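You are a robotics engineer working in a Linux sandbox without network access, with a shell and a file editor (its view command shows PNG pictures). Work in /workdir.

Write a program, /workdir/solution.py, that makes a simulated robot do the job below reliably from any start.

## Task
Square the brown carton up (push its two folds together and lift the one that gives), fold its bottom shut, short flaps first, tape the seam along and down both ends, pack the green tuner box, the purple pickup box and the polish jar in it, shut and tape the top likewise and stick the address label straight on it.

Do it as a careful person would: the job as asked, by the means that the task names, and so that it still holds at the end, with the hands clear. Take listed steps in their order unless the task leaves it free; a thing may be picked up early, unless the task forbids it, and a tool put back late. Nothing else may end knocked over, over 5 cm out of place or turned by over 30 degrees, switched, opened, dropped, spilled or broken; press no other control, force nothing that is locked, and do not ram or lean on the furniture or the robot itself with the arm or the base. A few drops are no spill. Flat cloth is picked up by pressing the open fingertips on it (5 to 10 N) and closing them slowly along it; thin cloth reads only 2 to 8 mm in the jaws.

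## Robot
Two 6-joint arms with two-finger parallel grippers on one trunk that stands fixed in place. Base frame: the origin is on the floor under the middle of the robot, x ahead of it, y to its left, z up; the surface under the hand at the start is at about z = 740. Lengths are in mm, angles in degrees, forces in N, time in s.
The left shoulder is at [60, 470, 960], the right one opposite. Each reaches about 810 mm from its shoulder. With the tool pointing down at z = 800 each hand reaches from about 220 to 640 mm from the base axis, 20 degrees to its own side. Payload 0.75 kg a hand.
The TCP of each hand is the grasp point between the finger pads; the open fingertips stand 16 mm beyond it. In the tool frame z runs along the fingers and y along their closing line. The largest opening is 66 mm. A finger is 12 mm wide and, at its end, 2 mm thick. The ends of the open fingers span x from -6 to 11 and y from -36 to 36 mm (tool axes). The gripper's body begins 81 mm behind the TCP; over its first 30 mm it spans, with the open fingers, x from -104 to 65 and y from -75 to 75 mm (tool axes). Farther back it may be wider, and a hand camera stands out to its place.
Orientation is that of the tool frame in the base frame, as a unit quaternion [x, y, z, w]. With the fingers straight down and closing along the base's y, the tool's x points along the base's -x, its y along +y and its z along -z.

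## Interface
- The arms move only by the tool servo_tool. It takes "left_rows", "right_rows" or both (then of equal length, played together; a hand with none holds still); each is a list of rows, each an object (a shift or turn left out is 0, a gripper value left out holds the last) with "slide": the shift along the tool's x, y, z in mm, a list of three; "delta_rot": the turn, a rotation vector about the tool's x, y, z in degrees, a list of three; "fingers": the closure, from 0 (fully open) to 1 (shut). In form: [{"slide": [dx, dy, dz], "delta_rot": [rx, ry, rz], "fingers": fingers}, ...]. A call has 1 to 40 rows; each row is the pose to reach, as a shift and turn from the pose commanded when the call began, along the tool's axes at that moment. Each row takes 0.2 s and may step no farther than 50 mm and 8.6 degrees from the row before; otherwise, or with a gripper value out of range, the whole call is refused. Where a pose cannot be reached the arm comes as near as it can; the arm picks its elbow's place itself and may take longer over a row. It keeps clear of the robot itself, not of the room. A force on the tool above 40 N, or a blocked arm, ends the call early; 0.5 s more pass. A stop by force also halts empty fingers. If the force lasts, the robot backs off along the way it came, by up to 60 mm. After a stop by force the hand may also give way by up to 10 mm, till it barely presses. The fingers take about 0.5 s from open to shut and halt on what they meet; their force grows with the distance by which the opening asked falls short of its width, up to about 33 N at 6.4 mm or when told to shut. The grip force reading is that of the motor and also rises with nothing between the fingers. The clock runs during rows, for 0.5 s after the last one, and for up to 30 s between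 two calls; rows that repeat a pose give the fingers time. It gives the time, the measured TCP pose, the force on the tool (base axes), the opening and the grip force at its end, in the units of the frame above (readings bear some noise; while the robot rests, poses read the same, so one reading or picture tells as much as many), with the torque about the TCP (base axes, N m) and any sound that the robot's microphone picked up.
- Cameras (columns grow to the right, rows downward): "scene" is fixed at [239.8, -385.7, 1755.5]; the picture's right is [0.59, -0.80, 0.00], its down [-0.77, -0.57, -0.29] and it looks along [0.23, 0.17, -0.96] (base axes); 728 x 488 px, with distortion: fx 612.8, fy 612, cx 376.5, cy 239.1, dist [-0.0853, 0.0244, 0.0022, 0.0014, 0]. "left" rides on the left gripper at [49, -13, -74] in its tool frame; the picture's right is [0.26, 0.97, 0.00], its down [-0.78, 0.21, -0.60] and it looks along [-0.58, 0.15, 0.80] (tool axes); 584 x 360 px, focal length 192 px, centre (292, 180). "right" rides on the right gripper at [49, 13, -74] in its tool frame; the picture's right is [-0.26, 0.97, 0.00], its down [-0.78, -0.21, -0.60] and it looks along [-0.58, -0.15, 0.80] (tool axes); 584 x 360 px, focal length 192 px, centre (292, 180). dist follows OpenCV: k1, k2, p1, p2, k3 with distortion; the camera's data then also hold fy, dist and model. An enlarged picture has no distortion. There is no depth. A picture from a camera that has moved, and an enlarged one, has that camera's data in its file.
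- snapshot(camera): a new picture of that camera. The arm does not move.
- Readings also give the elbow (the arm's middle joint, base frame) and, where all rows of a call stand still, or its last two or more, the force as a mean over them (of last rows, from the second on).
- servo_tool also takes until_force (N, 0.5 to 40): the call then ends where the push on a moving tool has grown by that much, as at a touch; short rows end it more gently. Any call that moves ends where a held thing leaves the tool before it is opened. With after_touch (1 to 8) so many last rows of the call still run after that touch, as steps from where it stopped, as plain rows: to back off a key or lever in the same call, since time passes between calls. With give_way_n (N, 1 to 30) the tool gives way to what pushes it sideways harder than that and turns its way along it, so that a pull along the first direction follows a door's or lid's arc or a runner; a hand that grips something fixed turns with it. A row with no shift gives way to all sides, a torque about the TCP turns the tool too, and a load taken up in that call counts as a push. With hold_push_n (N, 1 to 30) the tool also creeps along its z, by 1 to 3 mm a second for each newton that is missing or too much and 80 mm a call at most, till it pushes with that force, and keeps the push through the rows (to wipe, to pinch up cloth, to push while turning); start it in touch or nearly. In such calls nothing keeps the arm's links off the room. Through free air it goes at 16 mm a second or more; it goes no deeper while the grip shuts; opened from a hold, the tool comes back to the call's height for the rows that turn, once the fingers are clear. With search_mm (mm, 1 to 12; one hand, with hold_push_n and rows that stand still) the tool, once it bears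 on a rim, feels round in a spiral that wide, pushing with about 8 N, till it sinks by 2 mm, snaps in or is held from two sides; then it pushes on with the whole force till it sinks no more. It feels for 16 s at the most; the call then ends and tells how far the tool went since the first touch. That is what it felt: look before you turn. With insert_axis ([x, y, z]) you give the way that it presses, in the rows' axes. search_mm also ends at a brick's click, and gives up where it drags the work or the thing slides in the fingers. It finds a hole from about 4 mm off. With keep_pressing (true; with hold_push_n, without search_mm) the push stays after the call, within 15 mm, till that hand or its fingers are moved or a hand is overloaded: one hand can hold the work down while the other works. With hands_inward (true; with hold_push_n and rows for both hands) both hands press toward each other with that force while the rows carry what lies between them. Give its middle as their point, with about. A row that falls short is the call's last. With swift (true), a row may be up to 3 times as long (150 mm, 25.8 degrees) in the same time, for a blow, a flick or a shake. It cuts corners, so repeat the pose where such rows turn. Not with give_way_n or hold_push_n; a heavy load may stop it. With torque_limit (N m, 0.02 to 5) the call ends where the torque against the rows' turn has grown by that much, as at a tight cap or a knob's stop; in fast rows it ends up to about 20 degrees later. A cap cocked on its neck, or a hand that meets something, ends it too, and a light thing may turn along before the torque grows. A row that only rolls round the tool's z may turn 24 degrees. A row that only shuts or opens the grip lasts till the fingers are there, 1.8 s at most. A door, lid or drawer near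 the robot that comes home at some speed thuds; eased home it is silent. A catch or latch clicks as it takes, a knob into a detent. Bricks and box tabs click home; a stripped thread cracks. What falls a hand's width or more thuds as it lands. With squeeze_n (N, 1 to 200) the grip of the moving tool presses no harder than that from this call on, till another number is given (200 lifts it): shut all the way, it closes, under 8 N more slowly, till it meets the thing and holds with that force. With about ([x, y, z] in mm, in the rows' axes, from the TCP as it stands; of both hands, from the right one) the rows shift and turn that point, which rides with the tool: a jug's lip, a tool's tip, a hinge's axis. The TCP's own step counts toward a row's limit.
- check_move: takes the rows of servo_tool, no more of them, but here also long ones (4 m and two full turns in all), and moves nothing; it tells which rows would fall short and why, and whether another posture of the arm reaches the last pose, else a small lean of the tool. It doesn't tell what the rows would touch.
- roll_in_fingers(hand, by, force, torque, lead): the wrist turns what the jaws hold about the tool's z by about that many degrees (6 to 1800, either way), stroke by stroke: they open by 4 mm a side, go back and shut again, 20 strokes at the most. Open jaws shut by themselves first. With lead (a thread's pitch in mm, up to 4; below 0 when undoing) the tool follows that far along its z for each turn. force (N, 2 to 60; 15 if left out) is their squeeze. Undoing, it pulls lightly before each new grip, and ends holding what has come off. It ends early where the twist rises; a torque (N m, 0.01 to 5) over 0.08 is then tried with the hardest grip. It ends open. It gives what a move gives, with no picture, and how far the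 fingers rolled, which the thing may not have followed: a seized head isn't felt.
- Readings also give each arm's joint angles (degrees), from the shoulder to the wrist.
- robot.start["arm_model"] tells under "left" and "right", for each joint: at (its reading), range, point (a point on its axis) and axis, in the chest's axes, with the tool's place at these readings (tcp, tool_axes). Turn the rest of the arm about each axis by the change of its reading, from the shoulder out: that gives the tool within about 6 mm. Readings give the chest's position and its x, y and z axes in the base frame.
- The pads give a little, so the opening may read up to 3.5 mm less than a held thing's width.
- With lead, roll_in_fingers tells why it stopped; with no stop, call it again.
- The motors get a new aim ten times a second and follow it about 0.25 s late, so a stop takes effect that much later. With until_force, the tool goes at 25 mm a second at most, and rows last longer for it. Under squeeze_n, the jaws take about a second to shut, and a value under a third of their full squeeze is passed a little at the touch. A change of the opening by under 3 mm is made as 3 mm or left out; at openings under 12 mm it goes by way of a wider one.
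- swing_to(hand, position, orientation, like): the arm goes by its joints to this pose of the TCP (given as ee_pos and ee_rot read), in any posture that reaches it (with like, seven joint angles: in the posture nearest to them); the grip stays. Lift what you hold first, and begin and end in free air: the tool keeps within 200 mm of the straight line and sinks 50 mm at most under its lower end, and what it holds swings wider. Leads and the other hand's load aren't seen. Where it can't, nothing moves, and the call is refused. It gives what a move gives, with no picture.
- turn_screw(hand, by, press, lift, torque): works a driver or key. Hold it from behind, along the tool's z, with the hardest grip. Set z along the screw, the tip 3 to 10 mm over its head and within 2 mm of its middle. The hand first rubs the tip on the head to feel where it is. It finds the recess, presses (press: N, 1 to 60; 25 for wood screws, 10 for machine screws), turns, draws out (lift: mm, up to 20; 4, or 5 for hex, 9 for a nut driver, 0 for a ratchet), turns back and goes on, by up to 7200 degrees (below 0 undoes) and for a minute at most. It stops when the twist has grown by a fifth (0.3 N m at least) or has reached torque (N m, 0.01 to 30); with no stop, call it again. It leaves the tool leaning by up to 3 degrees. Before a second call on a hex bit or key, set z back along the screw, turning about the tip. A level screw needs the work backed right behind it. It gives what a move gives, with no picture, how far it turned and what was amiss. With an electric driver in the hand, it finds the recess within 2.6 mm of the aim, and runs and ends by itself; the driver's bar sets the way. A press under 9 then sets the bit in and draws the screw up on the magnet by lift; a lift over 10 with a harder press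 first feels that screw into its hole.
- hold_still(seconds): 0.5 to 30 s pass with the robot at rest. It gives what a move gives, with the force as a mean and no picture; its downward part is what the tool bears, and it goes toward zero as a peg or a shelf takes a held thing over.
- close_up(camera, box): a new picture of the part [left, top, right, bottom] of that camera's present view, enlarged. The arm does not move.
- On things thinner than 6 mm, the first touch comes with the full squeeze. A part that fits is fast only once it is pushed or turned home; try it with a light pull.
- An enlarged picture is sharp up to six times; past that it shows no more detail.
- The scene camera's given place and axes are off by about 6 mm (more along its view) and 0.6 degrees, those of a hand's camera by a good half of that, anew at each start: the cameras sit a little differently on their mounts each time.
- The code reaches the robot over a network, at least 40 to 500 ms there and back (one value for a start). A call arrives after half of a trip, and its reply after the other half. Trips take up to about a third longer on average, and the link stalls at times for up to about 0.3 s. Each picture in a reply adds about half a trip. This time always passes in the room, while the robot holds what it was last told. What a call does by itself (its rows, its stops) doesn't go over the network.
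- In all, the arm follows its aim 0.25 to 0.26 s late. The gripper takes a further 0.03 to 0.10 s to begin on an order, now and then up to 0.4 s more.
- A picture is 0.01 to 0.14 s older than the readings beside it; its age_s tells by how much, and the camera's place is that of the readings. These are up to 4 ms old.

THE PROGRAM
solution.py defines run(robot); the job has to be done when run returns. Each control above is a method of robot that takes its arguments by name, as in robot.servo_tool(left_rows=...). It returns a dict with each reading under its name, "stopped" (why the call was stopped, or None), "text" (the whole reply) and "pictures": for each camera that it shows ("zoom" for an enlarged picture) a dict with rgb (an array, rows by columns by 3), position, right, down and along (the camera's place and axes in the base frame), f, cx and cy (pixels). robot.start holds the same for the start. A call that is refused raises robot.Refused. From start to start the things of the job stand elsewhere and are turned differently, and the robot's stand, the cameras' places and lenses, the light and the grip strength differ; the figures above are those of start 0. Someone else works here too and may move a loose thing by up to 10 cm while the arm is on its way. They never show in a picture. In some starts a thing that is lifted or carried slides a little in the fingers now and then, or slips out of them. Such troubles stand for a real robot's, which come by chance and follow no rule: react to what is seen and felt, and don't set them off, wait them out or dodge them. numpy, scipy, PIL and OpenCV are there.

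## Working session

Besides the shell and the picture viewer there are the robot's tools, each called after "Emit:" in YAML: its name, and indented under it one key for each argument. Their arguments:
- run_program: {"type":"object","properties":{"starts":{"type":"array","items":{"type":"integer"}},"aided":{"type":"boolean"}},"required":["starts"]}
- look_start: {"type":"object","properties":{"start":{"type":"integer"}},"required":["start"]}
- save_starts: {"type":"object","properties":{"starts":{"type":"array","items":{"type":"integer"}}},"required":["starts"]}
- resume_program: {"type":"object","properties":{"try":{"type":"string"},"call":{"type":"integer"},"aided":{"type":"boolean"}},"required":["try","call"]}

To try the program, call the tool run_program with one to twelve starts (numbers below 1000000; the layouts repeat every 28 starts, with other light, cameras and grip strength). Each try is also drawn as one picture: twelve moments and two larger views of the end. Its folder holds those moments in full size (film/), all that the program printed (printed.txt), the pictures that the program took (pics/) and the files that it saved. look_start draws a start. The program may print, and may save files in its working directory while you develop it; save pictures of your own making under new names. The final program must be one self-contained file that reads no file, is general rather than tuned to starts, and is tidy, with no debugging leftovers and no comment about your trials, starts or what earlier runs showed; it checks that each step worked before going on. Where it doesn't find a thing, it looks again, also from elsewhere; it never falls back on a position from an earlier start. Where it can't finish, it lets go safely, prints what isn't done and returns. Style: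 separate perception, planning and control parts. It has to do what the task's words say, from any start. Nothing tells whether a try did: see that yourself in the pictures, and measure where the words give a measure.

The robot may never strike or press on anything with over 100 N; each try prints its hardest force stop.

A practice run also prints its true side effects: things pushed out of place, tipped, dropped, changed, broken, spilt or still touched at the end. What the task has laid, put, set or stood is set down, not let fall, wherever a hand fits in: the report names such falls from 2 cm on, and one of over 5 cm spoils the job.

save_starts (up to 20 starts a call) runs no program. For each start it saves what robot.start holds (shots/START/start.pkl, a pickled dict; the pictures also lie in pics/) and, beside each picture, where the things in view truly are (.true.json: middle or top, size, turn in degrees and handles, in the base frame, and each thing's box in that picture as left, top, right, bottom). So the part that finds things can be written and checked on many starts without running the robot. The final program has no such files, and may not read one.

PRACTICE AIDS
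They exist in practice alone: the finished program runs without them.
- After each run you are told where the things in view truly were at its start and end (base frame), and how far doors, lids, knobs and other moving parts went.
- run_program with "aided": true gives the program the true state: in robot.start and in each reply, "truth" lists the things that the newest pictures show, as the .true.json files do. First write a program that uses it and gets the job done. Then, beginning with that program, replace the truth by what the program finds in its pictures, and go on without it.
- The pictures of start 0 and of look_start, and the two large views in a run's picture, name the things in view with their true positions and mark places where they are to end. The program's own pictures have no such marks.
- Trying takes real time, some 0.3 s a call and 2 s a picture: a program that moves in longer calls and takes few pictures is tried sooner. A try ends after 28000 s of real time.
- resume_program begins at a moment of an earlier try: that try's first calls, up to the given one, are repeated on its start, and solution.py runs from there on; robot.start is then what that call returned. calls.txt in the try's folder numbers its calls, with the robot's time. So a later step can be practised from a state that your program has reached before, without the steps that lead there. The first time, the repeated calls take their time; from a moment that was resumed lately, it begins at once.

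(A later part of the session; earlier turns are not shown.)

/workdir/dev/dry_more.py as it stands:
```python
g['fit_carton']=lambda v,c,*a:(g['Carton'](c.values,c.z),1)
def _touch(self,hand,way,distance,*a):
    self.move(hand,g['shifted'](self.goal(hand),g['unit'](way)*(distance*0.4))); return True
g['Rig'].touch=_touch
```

```bash
cd /workdir; ls; wc -l dev/*.py; cat mk.py; cat dry.py
```

```text
__pycache__
dev
dry.py
lg.sh
mk.py
mk.sh
pics
runs
shots
sim.sh
solution.py
start0
tmp
   355 dev/base.py
   253 dev/base_old.py
    26 dev/bird.py
    27 dev/camerr.py
   120 dev/dbg.py
     4 dev/dry_more.py
    18 dev/e1.py
     6 dev/e2.py
    11 dev/e3.py
    12 dev/e4.py
    35 dev/e5.py
    18 dev/e6.py
    23 dev/e7.py
    16 dev/e8.py
     6 dev/ed.py
   217 dev/eye.py
   156 dev/find.py
    48 dev/fitcam.py
    27 dev/fitcam2.py
    32 dev/fitj.py
    30 dev/fitj2.py
    91 dev/geo.py
    20 dev/gun0.py
    23 dev/gungeo.py
   497 dev/job.py
    16 dev/lay.py
    19 dev/mont.py
   370 dev/plan.py
    10 dev/plat.py
   182 dev/shape.py
   104 dev/sq.py
    49 dev/t1.py
    30 dev/t2.py
    26 dev/t3.py
    13 dev/t4.py
    21 dev/t5.py
    20 dev/t6.py
    13 dev/t7.py
    22 dev/t8.py
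    13 dev/t9.py
    13 dev/viewcal.py
     5 dev/x.py
     7 dev/x2.py
  3004 total
#!/usr/bin/env python3
"""mk.py stage,stage,... [extra files] [@try_start:stage] [-v] -> solution.py"""
import sys,glob,pickle,base64
files='base shape eye find geo plan job dbg'.split(); res=None; tail=''
for a in sys.argv[2:]:
    if a.startswith('@'): res=a[1:].split(':')
    elif a=='-v': tail+='VERBOSE=True\n'
    else: files.append(a)
src='\n\n'.join(open('/workdir/dev/'+a+'.py').read() for a in files)+'\nSTAGES=%r\n'%sys.argv[1].split(',')+tail
if res:
    t,s=res[0].split('_'); d='/workdir/runs/%03d_start%s'%(int(t),s); best=None
    with open(d+'/states.pkl','rb') as f:
        try:
            while True:
                st=pickle.load(f)
                if st['name']==res[1]: best=st
        except EOFError: pass
    print('resume',d,'state n',best['n'],'first call',open(d+'/calls.txt').readline().strip())
    src+='RESUME=%r\n'%base64.b64encode(pickle.dumps(best))
open('/workdir/solution.py','w').write(src)
compile(src,'solution.py','exec')
#!/usr/bin/env python3
"""dry.py [layouts]: kinematic run with an obliging world"""
import os,sys,json,glob,time; os.chdir('/workdir/tmp')
g={'__name__':'sol'}; exec(open('/workdir/solution.py').read(),g)
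np,pickle,base64=g['np'],g['pickle'],g['base64']
LAY=pickle.load(open('/workdir/tmp/layouts.pkl','rb'))
D=pickle.load(open('/workdir/shots/4/start.pkl','rb'))
class Mock:
    def __init__(s):
        s.t=0; s.pics=D['pictures']
        if g['RESUME']:
            st=pickle.loads(base64.b64decode(g['RESUME'])); s.sent={h:st['arms'][h]['sent'] for h in g['HANDS']}; s.q={h:st['arms'][h]['read'] for h in g['HANDS']}
        else:
            s.q={h:np.delete(np.array(D[h+'_joint angles']),2) for h in g['HANDS']}; s.sent={h:g['forward'](h,s.q[h]) for h in g['HANDS']}
        s.start=s.reply()
    def reply(s):
        r={'t':s.t,'stopped':None,'text':'','pictures':dict(s.pics,zoom=s.pics['scene'])}
        for h in g['HANDS']: r.update({h+'_joint angles':np.insert(s.q[h],2,0),h+'_force':[0,0,0],h+'_torque':[0,0,0],h+'_grip_width':22.0,h+'_ee_pos':g['forward'](h,s.q[h])[:3,3]})
        return r
    def servo_tool(s,**k):
        s.t+=0.2*max(len(k.get(h+'_rows',[])) for h in g['HANDS'])+0.8; return s.reply()
    def snapshot(s,**k): return {k:v for k,v in s.reply().items() if k in('pictures','text','stopped')}
    close_up=snapshot
    def swing_to(s,**k): return s.reply()
    def hold_still(s,**k): return s.reply()
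_drive=g['Rig'].drive
def drive(self,*a,**k):
    r=_drive(self,*a,**k)
    for h,A in self.arm.items(): A.read=A.want-A.offset; self.robot._r.q[h]=A.read
    return r
g['Rig'].drive=drive
_swing=g['Rig'].swing
def swing(self,h,q):
    self.robot._r.q[h]=q-self.arm[h].offset; r=_swing(self,h,q); self.arm[h].read=q-self.arm[h].offset; return r
g['Rig'].swing=swing
class Blind:
    def __getattr__(s,k): return lambda *a,**kw: None
def locate(views,thing,*a):
    if thing.values is None: thing.values=np.array(LAY[L][thing.name],float)
    return True
g.update(locate=locate,search=lambda v,t,*a:(np.array(LAY[L][t.name],float),1),zoom=lambda *a,**k:None)
g['Sight'].view=lambda s,*a,**k:Blind(); g['Sight'].calibrate=lambda *a:1; g['Job'].holds=lambda *a:True
if os.path.exists('/workdir/dev/dry_more.py'): exec(open('/workdir/dev/dry_more.py').read())
bad=0
for L in (range(28) if sys.argv[1:]==['all'] else [int(a) for a in sys.argv[1:]] or [4]):
    m=Mock(); t=time.time(); g['_log'].seek(0); g['_log'].truncate()
    try: g['run'](m); print('dry ok',L,'t=%.0f cpu %.0f'%(m.t,time.time()-t),*[l.strip() for l in open('log.txt') if l.startswith('plan')])
    except Exception as e:
        import traceback; bad=1
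        print(L,[l for l in open('log.txt') if l.startswith('FAILED')][-1:] if type(e).__name__=='Trouble' else ''.join(traceback.format_exc().splitlines(True)[-8:])[-600:],*[l.strip() for l in open('log.txt') if l.startswith('plan')])
sys.exit(bad)
```

```bash
cd /workdir; cat dev/base.py
```

```text
import copy
import re

import numpy as np
import cv2
from scipy.optimize import least_squares
from scipy.spatial.transform import Rotation

HANDS = ('left', 'right')
SIDE = {'left': 1.0, 'right': -1.0}
TABLE = 740.0
X, Y, Z = np.eye(3)


def vec(*a):
    return np.array(a, float)


def unit(v):
    v = np.asarray(v, float)
    return v / np.linalg.norm(v)


def rot(axis, deg):
    return Rotation.from_rotvec(unit(axis) * np.radians(deg)).as_matrix()


def rotvec(R):
    return np.degrees(Rotation.from_matrix(R).as_rotvec())


def from_rotvec(v):
    return Rotation.from_rotvec(np.radians(v)).as_matrix()


def pose(p=(0, 0, 0), R=None):
    T = np.eye(4)
    T[:3, 3] = p
    if R is not None:
        T[:3, :3] = R
    return T


def inv(T):
    return pose(-T[:3, :3].T @ T[:3, 3], T[:3, :3].T)


def apply(T, P):
    return np.asarray(P, float) @ T[:3, :3].T + T[:3, 3]


def shifted(T, d):
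    return pose(T[:3, 3] + d, T[:3, :3])


def aim(along, closing):
    """Tool axes with the fingers along one direction and the jaws' line nearest to another."""
    z = unit(along)
    y = unit(np.asarray(closing, float) - z * np.dot(closing, z))
    return np.column_stack([np.cross(y, z), y, z])


def blend(A, B, t):
    return pose(A[:3, 3] * (1 - t) + B[:3, 3] * t,
                A[:3, :3] @ from_rotvec(t * rotvec(A[:3, :3].T @ B[:3, :3])))


def gap(A, B):
    return np.linalg.norm(A[:3, 3] - B[:3, 3]), np.linalg.norm(rotvec(A[:3, :3].T @ B[:3, :3]))


LOW = vec(-175, -104, 2, -175, -105, -175)
HIGH = vec(175, 70, 178, 175, 126, 175)
UPPER, FORE, HAND = vec(60, 0, 300), 300.0, 200.0


def rz(d):
    c, s = np.cos(np.radians(d)), np.sin(np.radians(d))
    return np.array([[c, -s, 0], [s, c, 0], [0, 0, 1.0]])


def ry(d):
    c, s = np.cos(np.radians(d)), np.sin(np.radians(d))
    return np.array([[c, 0, s], [0, 1.0, 0], [-s, 0, c]])


def links(hand, q):
    """Frames of the upper arm, the forearm, the wrist and the tool."""
    s = SIDE[hand]
    base = rz(-s * q[0])
    upper = pose((60, 470 * s, 960), base @ ry(q[1]))
    fore = pose(apply(upper, UPPER), base @ ry(q[1] + q[2]))
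    wrist = pose(apply(fore, (0, 0, FORE)), fore[:3, :3] @ rz(-s * q[3]) @ ry(q[4]))
    tool = pose(apply(wrist, (0, 0, HAND)), wrist[:3, :3] @ rz(-s * q[5]))
    return upper, fore, wrist, tool


def forward(hand, q):
    return links(hand, q)[3]


def postures(hand, T):
    """Joint angles that give a tool pose, whether within the joints' ranges or not."""
    s = SIDE[hand]
    w = T[:3, 3] - HAND * T[:3, 2] - (60, 470 * s, 960)
    q1 = -s * np.degrees(np.arctan2(w[1], w[0]))
    r, a = np.hypot(w[0], w[1]), np.linalg.norm(UPPER)
    d = np.hypot(r, w[2])
    c = (d * d - a * a - FORE * FORE) / (2 * a * FORE)
    if abs(c) > 1:
        return []
    bend = np.arccos(c)
    lean = np.arctan2(r, w[2]) - np.arctan2(FORE * np.sin(bend), a + FORE * np.cos(bend))
    crank = np.arctan2(UPPER[0], UPPER[2])
    q2, q3 = np.degrees(lean - crank), np.degrees(bend + crank)
    M = (rz(-s * q1) @ ry(q2 + q3)).T @ T[:3, :3]
    out = []
    for k in (1, -1):
        q5 = k * np.degrees(np.arccos(np.clip(M[2, 2], -1, 1)))
        q4 = np.degrees(np.arctan2(k * M[1, 2], k * M[0, 2]))
        q6 = np.degrees(np.arctan2(k * M[2, 1], -k * M[2, 0]))
        out.append(vec(q1, q2, q3, -s * q4, q5, -s * q6))
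    return out


def margin(q):
    return float(np.min(np.minimum(q - LOW, HIGH - q)))


def posture(hand, T):
    """The joint angles for a tool pose, with the wrist bent the usual way if its ranges allow."""
    for q in postures(hand, T):
        if margin(q) > 0:
            return q
    raise Trouble('the %s hand cannot reach' % hand)


def line(A, B, mm=30.0, deg=7.0):
    d, a = gap(A, B)
    n = max(1, int(np.ceil(max(d / mm, a / deg))))
    return [blend(A, B, (i + 1) / n) for i in range(n)]


class Trouble(Exception):
    """A step that did not work."""


def follow(hand, path, q):
    """The joint angles along a path for an arm that begins at q; None where it is out of reach."""
    out = []
    for T in path:
        qs = postures(hand, T)
        if not qs:
            return None
        q = min(qs, key=lambda c: np.abs(c - q)[3:].sum())
        out.append(q)
    return np.array(out)


STIFFNESS = vec(2.5, 5.0, 4.0, 1.0, 1.5, 0.5)


def torques(hand, q, loads):
    """Joint torques in N m from forces, each given as (link, point in the link's frame, force)."""
    frames, s = links(hand, q), SIDE[hand]
    upper, fore, wrist, tool = frames
    axes = np.array([-s * Z, upper[:3, 1], upper[:3, 1], -s * fore[:3, 2], wrist[:3, 1], -s * tool[:3, 2]])
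    points = np.array([F[:3, 3] for F in (upper, upper, fore, wrist, wrist, tool)])
    total = np.zeros(6)
    for link, point, force in loads:
        n = (2, 4, 5, 6)[link]
        total[:n] += (axes * np.cross(apply(frames[link], point) - points, force)).sum(1)[:n] / 1000
    return total


WEIGHTS = [(0, (20, 0, 205), -7.75 * Z), (1, (0, 0, 186), -7.16 * Z), (2, (0, 0, 46), -1.13 * Z), (3, (-5, 0, -90), -5.89 * Z)]


def refined(hand, q, position):
    """Joint readings, made to agree with the finer reading of the hand's position."""
    p = forward(hand, q)[:3, 3]
    J = np.column_stack([(forward(hand, q + 0.1 * e)[:3, 3] - p) / 0.1 for e in np.eye(6)])
    return q + J.T @ np.linalg.solve(J @ J.T + np.eye(3), np.asarray(position, float) - p)


class Arm:
    """One arm: where it truly is, where it is wanted, and the order that makes up for offsets, sag and friction."""

    def __init__(self, hand):
        self.hand = hand
        self.offset = np.zeros(6)
        self.bias = np.zeros(6)
        self.drag = np.zeros(6)
        self.push, self.point, self.load = np.zeros(3), vec(0, 0, 16), []
        self.read = self.want = self.sent = None
        self.in_step = False

    @property
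    def q(self):
        return self.read + self.offset

    @property
    def at(self):
        return forward(self.hand, self.q)

    @property
    def goal(self):
        return forward(self.hand, self.want)

    @property
    def lag(self):
        return self.goal[:3, 3] - self.at[:3, 3]

    def stay(self):
        self.want, self.sent, self.drag, self.push = self.q, forward(self.hand, self.read), np.zeros(6), np.zeros(3)
        self.in_step = False

    def order(self, q, drag, push):
        weight = torques(self.hand, q, WEIGHTS)
        sag = vec(0, 0.17, -0.1, 0, 0, 0) - vec(0, 0.25, 0, 0.79, 1.0, 0) * weight
        friction = vec(0.2, 0.56 + 0.07 * abs(weight[1]), 0.4, 0.23, 0.24, 0.2)
        effort = torques(self.hand, q, [(3, self.point, push)] + self.load) / STIFFNESS
        return np.clip(q - self.offset + sag + effort + self.bias + drag * friction, LOW + 0.3, HIGH - 0.3)

    def orders(self, qs, pushes):
        want, drag, out = self.want, self.drag, []
        for q, push in zip(qs, pushes):
            drag = np.clip(drag + (q - want) / 0.25, -1, 1)
            want = q
            out.append((want, drag, push, forward(self.hand, self.order(q, drag, push))))
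        return out


class Rig:
    """The two arms, driven by true poses."""

    def __init__(self, robot):
        self.robot = robot
        self.arm = {h: Arm(h) for h in HANDS}
        self.take(robot.start)
        for arm in self.arm.values():
            arm.stay()

    def take(self, reply):
        self.reply = reply
        for h, arm in self.arm.items():
            arm.read = refined(h, np.delete(np.array(reply[h + '_joint angles'], float), 2), reply[h + '_ee_pos'])
            arm.force = np.array(reply.get(h + '_mean force', reply[h + '_force']), float)
            arm.width = reply[h + '_grip_width']
        return reply

    def goal(self, hand):
        return self.arm[hand].goal

    def at(self, hand):
        return self.arm[hand].at

    def play(self, paths, fingers=None, **options):
        """Takes the hands through their poses, one pose a row."""
        joints = {}
        for h, path in paths.items():
            qs = follow(h, path, self.arm[h].want)
            if qs is None or min(margin(q) for q in qs) < 0 or np.abs(np.diff(np.vstack([self.arm[h].want, qs]), axis=0)).max() > 90:
                print('unreachable', h, None if qs is None else np.vstack([self.arm[h].want, qs]).round().astype(int))
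                raise Trouble('the %s hand cannot reach' % h)
            joints[h] = list(qs)
        return self.drive(joints, fingers, **options)

    def drive(self, joints, fingers=None, push=None, loose=False, **options):
        """Plays joint angles; push gives the force that a hand is to exert at the end, or one for each row."""
        n, plan = max(len(qs) for qs in joints.values()), {}
        for h, qs in joints.items():
            arm = self.arm[h]
            forces = np.asarray((push or {}).get(h, arm.push), float)
            forces = np.linspace(arm.push, forces, n + 1)[1:] if forces.ndim == 1 else forces
            plan[h] = arm.orders(qs + qs[-1:] * (n - len(qs)), forces)
        steps, grips, last = [], [], {h: self.arm[h].sent for h in plan}
        for i in range(n):
            k = max(len(line(last[h], plan[h][i][3], 48.0, 8.3)) for h in plan)
            steps += [{h: (*plan[h][i][:3], blend(last[h], plan[h][i][3], (j + 1) / k)) for h in plan} for j in range(k)]
            grips += [{h: {'fingers': float(np.ravel(f)[min(i, np.size(f) - 1)])} for h, f in (fingers or {}).items()}] * k
            last = {h: plan[h][i][3] for h in plan}
        first = 0
        while first < len(steps):
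            part, rows = steps[first:first + 40], {}
            for h in plan:
                moves = [inv(self.arm[h].sent) @ step[h][3] for step in part]
                rows[h + '_rows'] = [{'slide': D[:3, 3].tolist(), 'delta_rot': rotvec(D[:3, :3]).tolist(), **grip.get(h, {})}
                                     for D, grip in zip(moves, grips[first:])]
            reply = self.take(self.robot.servo_tool(**rows, **options))
            stop = reply['stopped']
            row = re.search(r'row (\d+)', stop or '')
            done = min(int(row.group(1)), len(part)) if row else len(part)
            first += done
            for h in plan:
                arm = self.arm[h]
                arm.want, arm.drag, arm.push, arm.sent = part[done - 1][h]
                if stop and (len(plan) == 1 or h in stop or not row):
                    arm.stay()
            if stop and not (loose and 'left the tool' in stop):
                break
        return reply

    def move(self, hand, *targets, mm=30.0, deg=7.0, fingers=None, push=None, **options):
        path = route(self.goal(hand), targets, mm, deg)
        return self.play({hand: path}, None if fingers is None else {hand: fingers}, push=None if push is None else {hand: push}, **options)

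    def touch(self, hand, way, distance, give=4.0, step=3.0):
        """Steps on from free air till the hand stays behind by give; tells whether it met something."""
        arm, way = self.arm[hand], unit(way)
        least = np.inf
        for _ in range(int(np.ceil(distance / step))):
            self.move(hand, shifted(arm.goal, step * way))
            least = min(least, arm.lag @ way)
            if self.reply['stopped'] or arm.lag @ way > least + give:
                return True
        return False

    def both(self, L, R, mm=30.0, deg=7.0, fingers=None, **options):
        ends = {'left': L, 'right': R}
        n = max(len(line(self.goal(h), T, mm, deg)) for h, T in ends.items())
        return self.play({h: [blend(self.goal(h), T, (i + 1) / n) for i in range(n)] for h, T in ends.items()}, fingers, **options)

    def grip(self, hand, closure, rows=3, **options):
        return self.drive({hand: [self.arm[hand].want] * rows}, {hand: closure}, **options)

    def swing(self, hand, q):
        arm = self.arm[hand]
        drag = np.clip((q - arm.q) / 0.25, -1, 1)
        order = arm.order(q, drag, np.zeros(3))
        T = forward(hand, order)
        reply = self.take(self.robot.swing_to(hand=hand, position=T[:3, 3].tolist(), like=np.insert(order, 2, 0.0).tolist(),
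                                              orientation=Rotation.from_matrix(T[:3, :3]).as_quat().tolist()))
        arm.want, arm.drag, arm.push, arm.sent, arm.in_step = q, drag, np.zeros(3), T, True
        if reply['stopped']:
            arm.stay()
        return reply

    def trim(self, hand):
        """In free air: takes what the arm still lags, as under a load, into its later orders."""
        arm = self.arm[hand]
        arm.bias = np.clip(arm.bias + arm.want - arm.q, -6, 6)


def route(A, targets, mm=30.0, deg=7.0):
    path = []
    for B in targets:
        path += line(A, B, mm, deg)
        A = B
    return path


def tip_pose(P, R):
    """The tool pose that has the fingertips' middle at P."""
    return pose(np.asarray(P, float) - 16.0 * R[:, 2], R)
```

```bash
cd /workdir; cat dev/shape.py dev/geo.py
```

```text
def lattice(xs, ys, zs):
    return np.array(np.meshgrid(xs, ys, zs), float).reshape(3, -1).T


def cuboid(size, middle=(0, 0, 0)):
    return lattice(*[(-s / 2, s / 2) for s in size]) + middle


def cylinder(radius, low, high, n=20):
    a = np.linspace(0, 2 * np.pi, n, endpoint=False)
    return np.array([(radius * np.cos(t), radius * np.sin(t), z) for t in a for z in (low, high)])


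def place(x, y, yaw, z=TABLE):
    return pose((x, y, z), rz(yaw))


def heading(v):
    return np.degrees(np.arctan2(v[1], v[0]))


def wrapped(angle, period=360.0):
    return (angle + period / 2) % period - period / 2


LENGTH, WIDTH, WALL, FLAP, CARD = 240.0, 170.0, 101.0, 85.5, 3.5
SIDES = ('left', 'front', 'right', 'back')


def wall_frames(corner):
    """Frames in the middle of the carton's walls (x along the wall, y inward, z toward the upper flaps) and their lengths.

    The carton's own frame has x along the seam toward the left and y toward the front wall; corner is 90 when it is square.
    """
    c, s = WIDTH / 2 * np.cos(np.radians(corner)), WIDTH / 2 * np.sin(np.radians(corner))
    ends = np.array([(LENGTH / 2 - c, -s, 0), (LENGTH / 2 + c, s, 0), (c - LENGTH / 2, s, 0), (-LENGTH / 2 - c, -s, 0)])
    return [(pose((a + b) / 2, rz(heading(b - a))) @ pose((0, -CARD / 2, 0)), length)
            for a, b, length in zip(ends, np.roll(ends, -1, axis=0), (WIDTH, LENGTH) * 2)]


def hinge_height(length):
    return 51.0 if length == LENGTH else 47.0


def carton_solids(K, corner, upper, lower):
    """The twelve panels of the carton; upper and lower give the angles by which its flaps are folded in."""
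    out = []
    for (F, length), up, down in zip(wall_frames(corner), upper, lower):
        h = hinge_height(length)
        out.append(apply(K @ F, cuboid((length, CARD, 2 * h))))
        for k, angle in ((1, up), (-1, down)):
            c, s = np.cos(np.radians(angle)), np.sin(np.radians(angle))
            panel = cuboid((length - 3, CARD, FLAP), (0, 0, FLAP / 2)) @ np.array([[1, 0, 0], [0, c, -s], [0, s, c]])
            out.append(apply(K @ F, (panel + (0, 0, h)) * (1, 1, k)))
    return out


def lying_frame(x, y, yaw, corner):
    """The carton's frame when its front wall lies at this place on the table, the bottom flaps toward the robot."""
    c, s = WIDTH / 2 * np.cos(np.radians(corner)), WIDTH / 2 * np.sin(np.radians(corner))
    return place(x, y, yaw) @ pose((0, -c, CARD + s), np.column_stack([Y, -Z, -X]))


class Carton:
    """The carton: values are x, y, its turn, its corner's angle and the angles of the upper flaps; z tells how it stands."""

    name = 'carton'
    LYING, BOTTOM_UP, TOP_UP = TABLE, TABLE + 136.5, TABLE + 53.5

    def __init__(self, values=None, z=TABLE):
        self.values, self.z = None if values is None else np.array(values, float), z

    @property
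    def base(self):
        return place(*self.values[:3])

    @property
    def frame(self):
        x, y, yaw, corner = self.values[:4]
        return lying_frame(x, y, yaw, corner) if self.z == self.LYING else place(x, y, yaw + 90, self.z)

    @property
    def seam(self):
        """The frame in the middle of the upper opening, at the height of the short flaps' hinges."""
        return self.frame @ pose((0, 0, hinge_height(WIDTH)))

    def hinge(self, side):
        """The frame on an upper flap's hinge: x along it, y inward, z up."""
        F, length = wall_frames(self.values[3])[SIDES.index(side)]
        return self.frame @ F @ pose((0, 0, hinge_height(length)))

    @property
    def solids(self):
        return carton_solids(self.frame, self.values[3], self.values[4:], [90.0 * (self.z == self.TOP_UP)] * 4)

    def parts(self, values):
        return {'brown': Carton(values, self.z).solids}

    @property
    def blocks(self):
        P = apply(inv(self.base), np.vstack(self.solids))
        return [Block(self.base @ pose((P.min(0) + P.max(0)) / 2), np.ptp(P, axis=0))]


ITEMS = {'green tuner box': (115.0, 50.0, 34.0), 'purple pickup box': (90.0, 52.0, 38.0), 'polish jar': (52.0, 52.0, 42.0)}
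FEEDER, LABEL = (120.0, 118.0, 75.0), (46.0, 76.0, 0.4)
HANDLE = cuboid((129, 18, 29), (-125, -24, 0))
ROLL = cylinder(52.5, -23, 25, 24) + (0, 1.5, 0)
ROLLER = vec(105.7, -62.3, 0)
GUN = np.vstack([cylinder(54, -29, 29, 8), lattice((94, 118), (-74, -38), (-29, 29)), lattice((-193, -130), (-33, -11), (-18, 18))])


def item_solids(name, T):
    size = ITEMS[name]
    return [apply(T, cylinder(size[0] / 2, 0, size[2]) if name == 'polish jar' else cuboid(size, (0, 0, size[2] / 2)))]


def finger_points(opening, side):
    return np.vstack([lattice((-3 - 0.25 * d, 11 + 0.24 * d), [side * (opening / 2 + w) for w in (0, 2 + 0.36 * d)], (16 - d,))
                      for d in (0, 20, 42, 65)])


BODY = np.vstack([lattice((-25, 25), (-75, -38, 0, 38, 75), (-72, -97)),
                  lattice((-104, -65), (-22, 22), (-81, -108, -135)),
                  lattice((45, 66), (-22, 22), (-66, -86)),
                  lattice((-32, 32), (-28, 28), (-120, -160, -200, -225))])
FOREARM = lattice((-30, 30), (-30, 30), (0, 75, 150, 225, 290))


def hand_points(opening=66.0):
    """Points on the outside of a hand, in the tool frame."""
    return np.vstack([finger_points(opening, -1), finger_points(opening, 1), BODY])


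class Block:
    """An obstacle: a box given by the pose of its middle and its size."""

    def __init__(self, T, size):
        self.T, self.half = T, np.asarray(size, float) / 2

    def distance(self, points):
        d = np.abs((points - self.T[:3, 3]) @ self.T[:3, :3]) - self.half
        return np.linalg.norm(np.maximum(d, 0), axis=-1) + np.minimum(d.max(axis=-1), 0)

    @property
    def corners(self):
        return apply(self.T, cuboid(2 * self.half))


def standing_block(T, size):
    return Block(T @ pose((0, 0, size[2] / 2)), size)


SHELF = 833.0
PLATFORM = Block(pose((-120, 0, SHELF - 200)), (600, 1180, 400))
POST = Block(pose((-250, 0, 1200)), (240, 240, 800))
TOP = Block(pose((600, 0, TABLE - 100)), (900, 2400, 200))


def column(hand):
    return Block(pose((60, 470 * SIDE[hand], 900)), (150, 150, 180))


def arm_blocks(hand, q):
    upper, fore, _, tool = links(hand, q)
    return [Block(upper @ pose((15, 0, 150)), (110, 80, 380)), Block(fore @ pose((0, 0, 150)), (70, 75, 340)),
            Block(tool @ pose((-19, 0, -105)), (172, 50, 75)), Block(tool @ pose((0, 0, -85)), (52, 152, 30)),
            Block(tool @ pose((0, 0, -28)), (44, 100, 88)), Block(tool @ pose((0, 0, -165)), (66, 60, 130))]


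def direction(azimuth, down=0.0):
    return rz(azimuth) @ ry(down) @ X


def level(azimuth, down, roll=0.0):
    """Tool axes with the fingers pointing this way and the jaws level, the camera under them; then rolled."""
    return aim(direction(azimuth, down), direction(azimuth + 90)) @ rz(roll)


def leaning(way, angle):
    """The direction that leans from straight down toward a level direction by this angle."""
    return -Z * np.cos(np.radians(angle)) + unit(way) * np.sin(np.radians(angle))
def clearance(path, blocks, opening=66.0):
    points = hand_points(opening)
    points = np.vstack([apply(T, points) for T in path])
    return min([999.0] + [float(b.distance(points).min()) for b in blocks])


def ease(hand, path, flip=0):
    """How far, in degrees, an arm stays from its limits, its own body and a straight wrist along a path; below 0: out of reach."""
    first = postures(hand, path[0])
    qs = follow(hand, path, first[flip]) if first else None
    if qs is None or min(margin(q) for q in qs) < 0.5:
        return -99.0
    points = np.vstack([apply(T, hand_points()) for T in path])
    own = np.hypot(points[:, 0] - 60, points[:, 1] - 470 * SIDE[hand]).min() - 95
    step = np.abs(np.diff(qs, axis=0)).max() if len(qs) > 1 else 0
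    return min(min(margin(q) for q in qs), (qs[:, 2].min() - 18), 160 - qs[:, 2].max(), np.abs(qs[:, 4]).min() - 4,
               PLATFORM.distance(points).min() - 8, own, 60 - step)


def carton_block(U, height=89.0):
    """The standing carton, from the frame on its upper hinges, with the flaps that high over them."""
    tall = U[2, 3] + height - TABLE
    return Block(U @ pose((0, 0, height - tall / 2)), (250, 180, tall))


def way_round(hand, qa, qb, blocks, room=25.0, held=None):
    """Joint angles that take an arm from qa to qb clear of the obstacles."""
    points = hand_points() if held is None else np.vstack([hand_points(), held])
    blocks = blocks + [TOP, PLATFORM, POST, column(hand)]

    def free(q):
        _, fore, _, tool = links(hand, q)
        P = np.vstack([apply(tool, points), apply(fore, FOREARM)])
        return np.array([b.distance(P).min() for b in blocks]), tool[:3, 3]

    (ca, pa), (cb, pb) = free(qa), free(qb)

    def steps(a, b):
        n = int(np.ceil(np.max(np.abs(b - a) / (3, 3, 4, 6, 6, 6)))) + 1
        return np.linspace(a, b, n + 1)[1:]

    def passable(a, b):
        qs = steps(a, b)
        for q in qs[np.argsort(np.arange(len(qs)) % 4, kind='stable')]:
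            c, p = free(q)
            need = np.minimum(room, np.minimum(ca + 0.15 * np.linalg.norm(p - pa), cb + 0.15 * np.linalg.norm(p - pb)) - 3)
            if (c < need).any():
                return False
        return True

    def length(qs):
        return np.linalg.norm(np.diff(qs, axis=0) * (1, 1, 1, 0.6, 0.6, 0.4), axis=1).sum()

    if passable(qa, qb):
        return list(steps(qa, qb))
    rng = np.random.default_rng(0)
    low, high = vec(-25, -45, 20, -150, 8, -172), vec(115, 68, 150, 150, 122, 172)
    for spread in (0.5, 1.0, 1.6):
        near = [[q] + [v for v in (np.clip(q + spread * rng.normal((0, -14, 0, 0, -8, 0), (16, 14, 14, 14, 22, 14)), low, high)
                                   for _ in range(30)) if passable(q, v)] for q in (qa, qb)]
        for way in sorted(([qa, a, b, qb] for a in near[0] for b in near[1]), key=length)[:150]:
            if passable(way[1], way[2]):
                return [q for a, b in zip(way, way[1:]) if a is not b for q in steps(a, b)]
    raise Trouble('the %s arm finds no way round' % hand)


def looking(hand, target, azimuth, down, distance, roll=0.0):
    """The pose in which a hand's camera sees a target beyond the fingertips, along the given direction."""
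    R = level(azimuth, down, roll) @ ry(9)
    return pose(np.asarray(target, float) - distance * direction(azimuth, down) - R @ vec(49, -13 * SIDE[hand], -74), R)


def bearing(hand, point):
    return heading(np.asarray(point)[:2] - (60, 470 * SIDE[hand]))


def shortfall(value, enough, least):
    """0 where a margin is enough, 1 where it is the least that will do, and steeply more below that."""
    return (max(enough - value, 0) / (enough - least)) ** 2


def strain(hand, path):
    return shortfall(ease(hand, path), 20, 3)


def best(options, cost, what, limit=4.0):
    """The option of the least cost, which has to be under the limit."""
    value, option = min(((cost(o), o) for o in options), key=lambda pair: pair[0], default=(np.inf, None))
    if value > limit:
        raise Trouble('no way to %s' % what)
    return option
```

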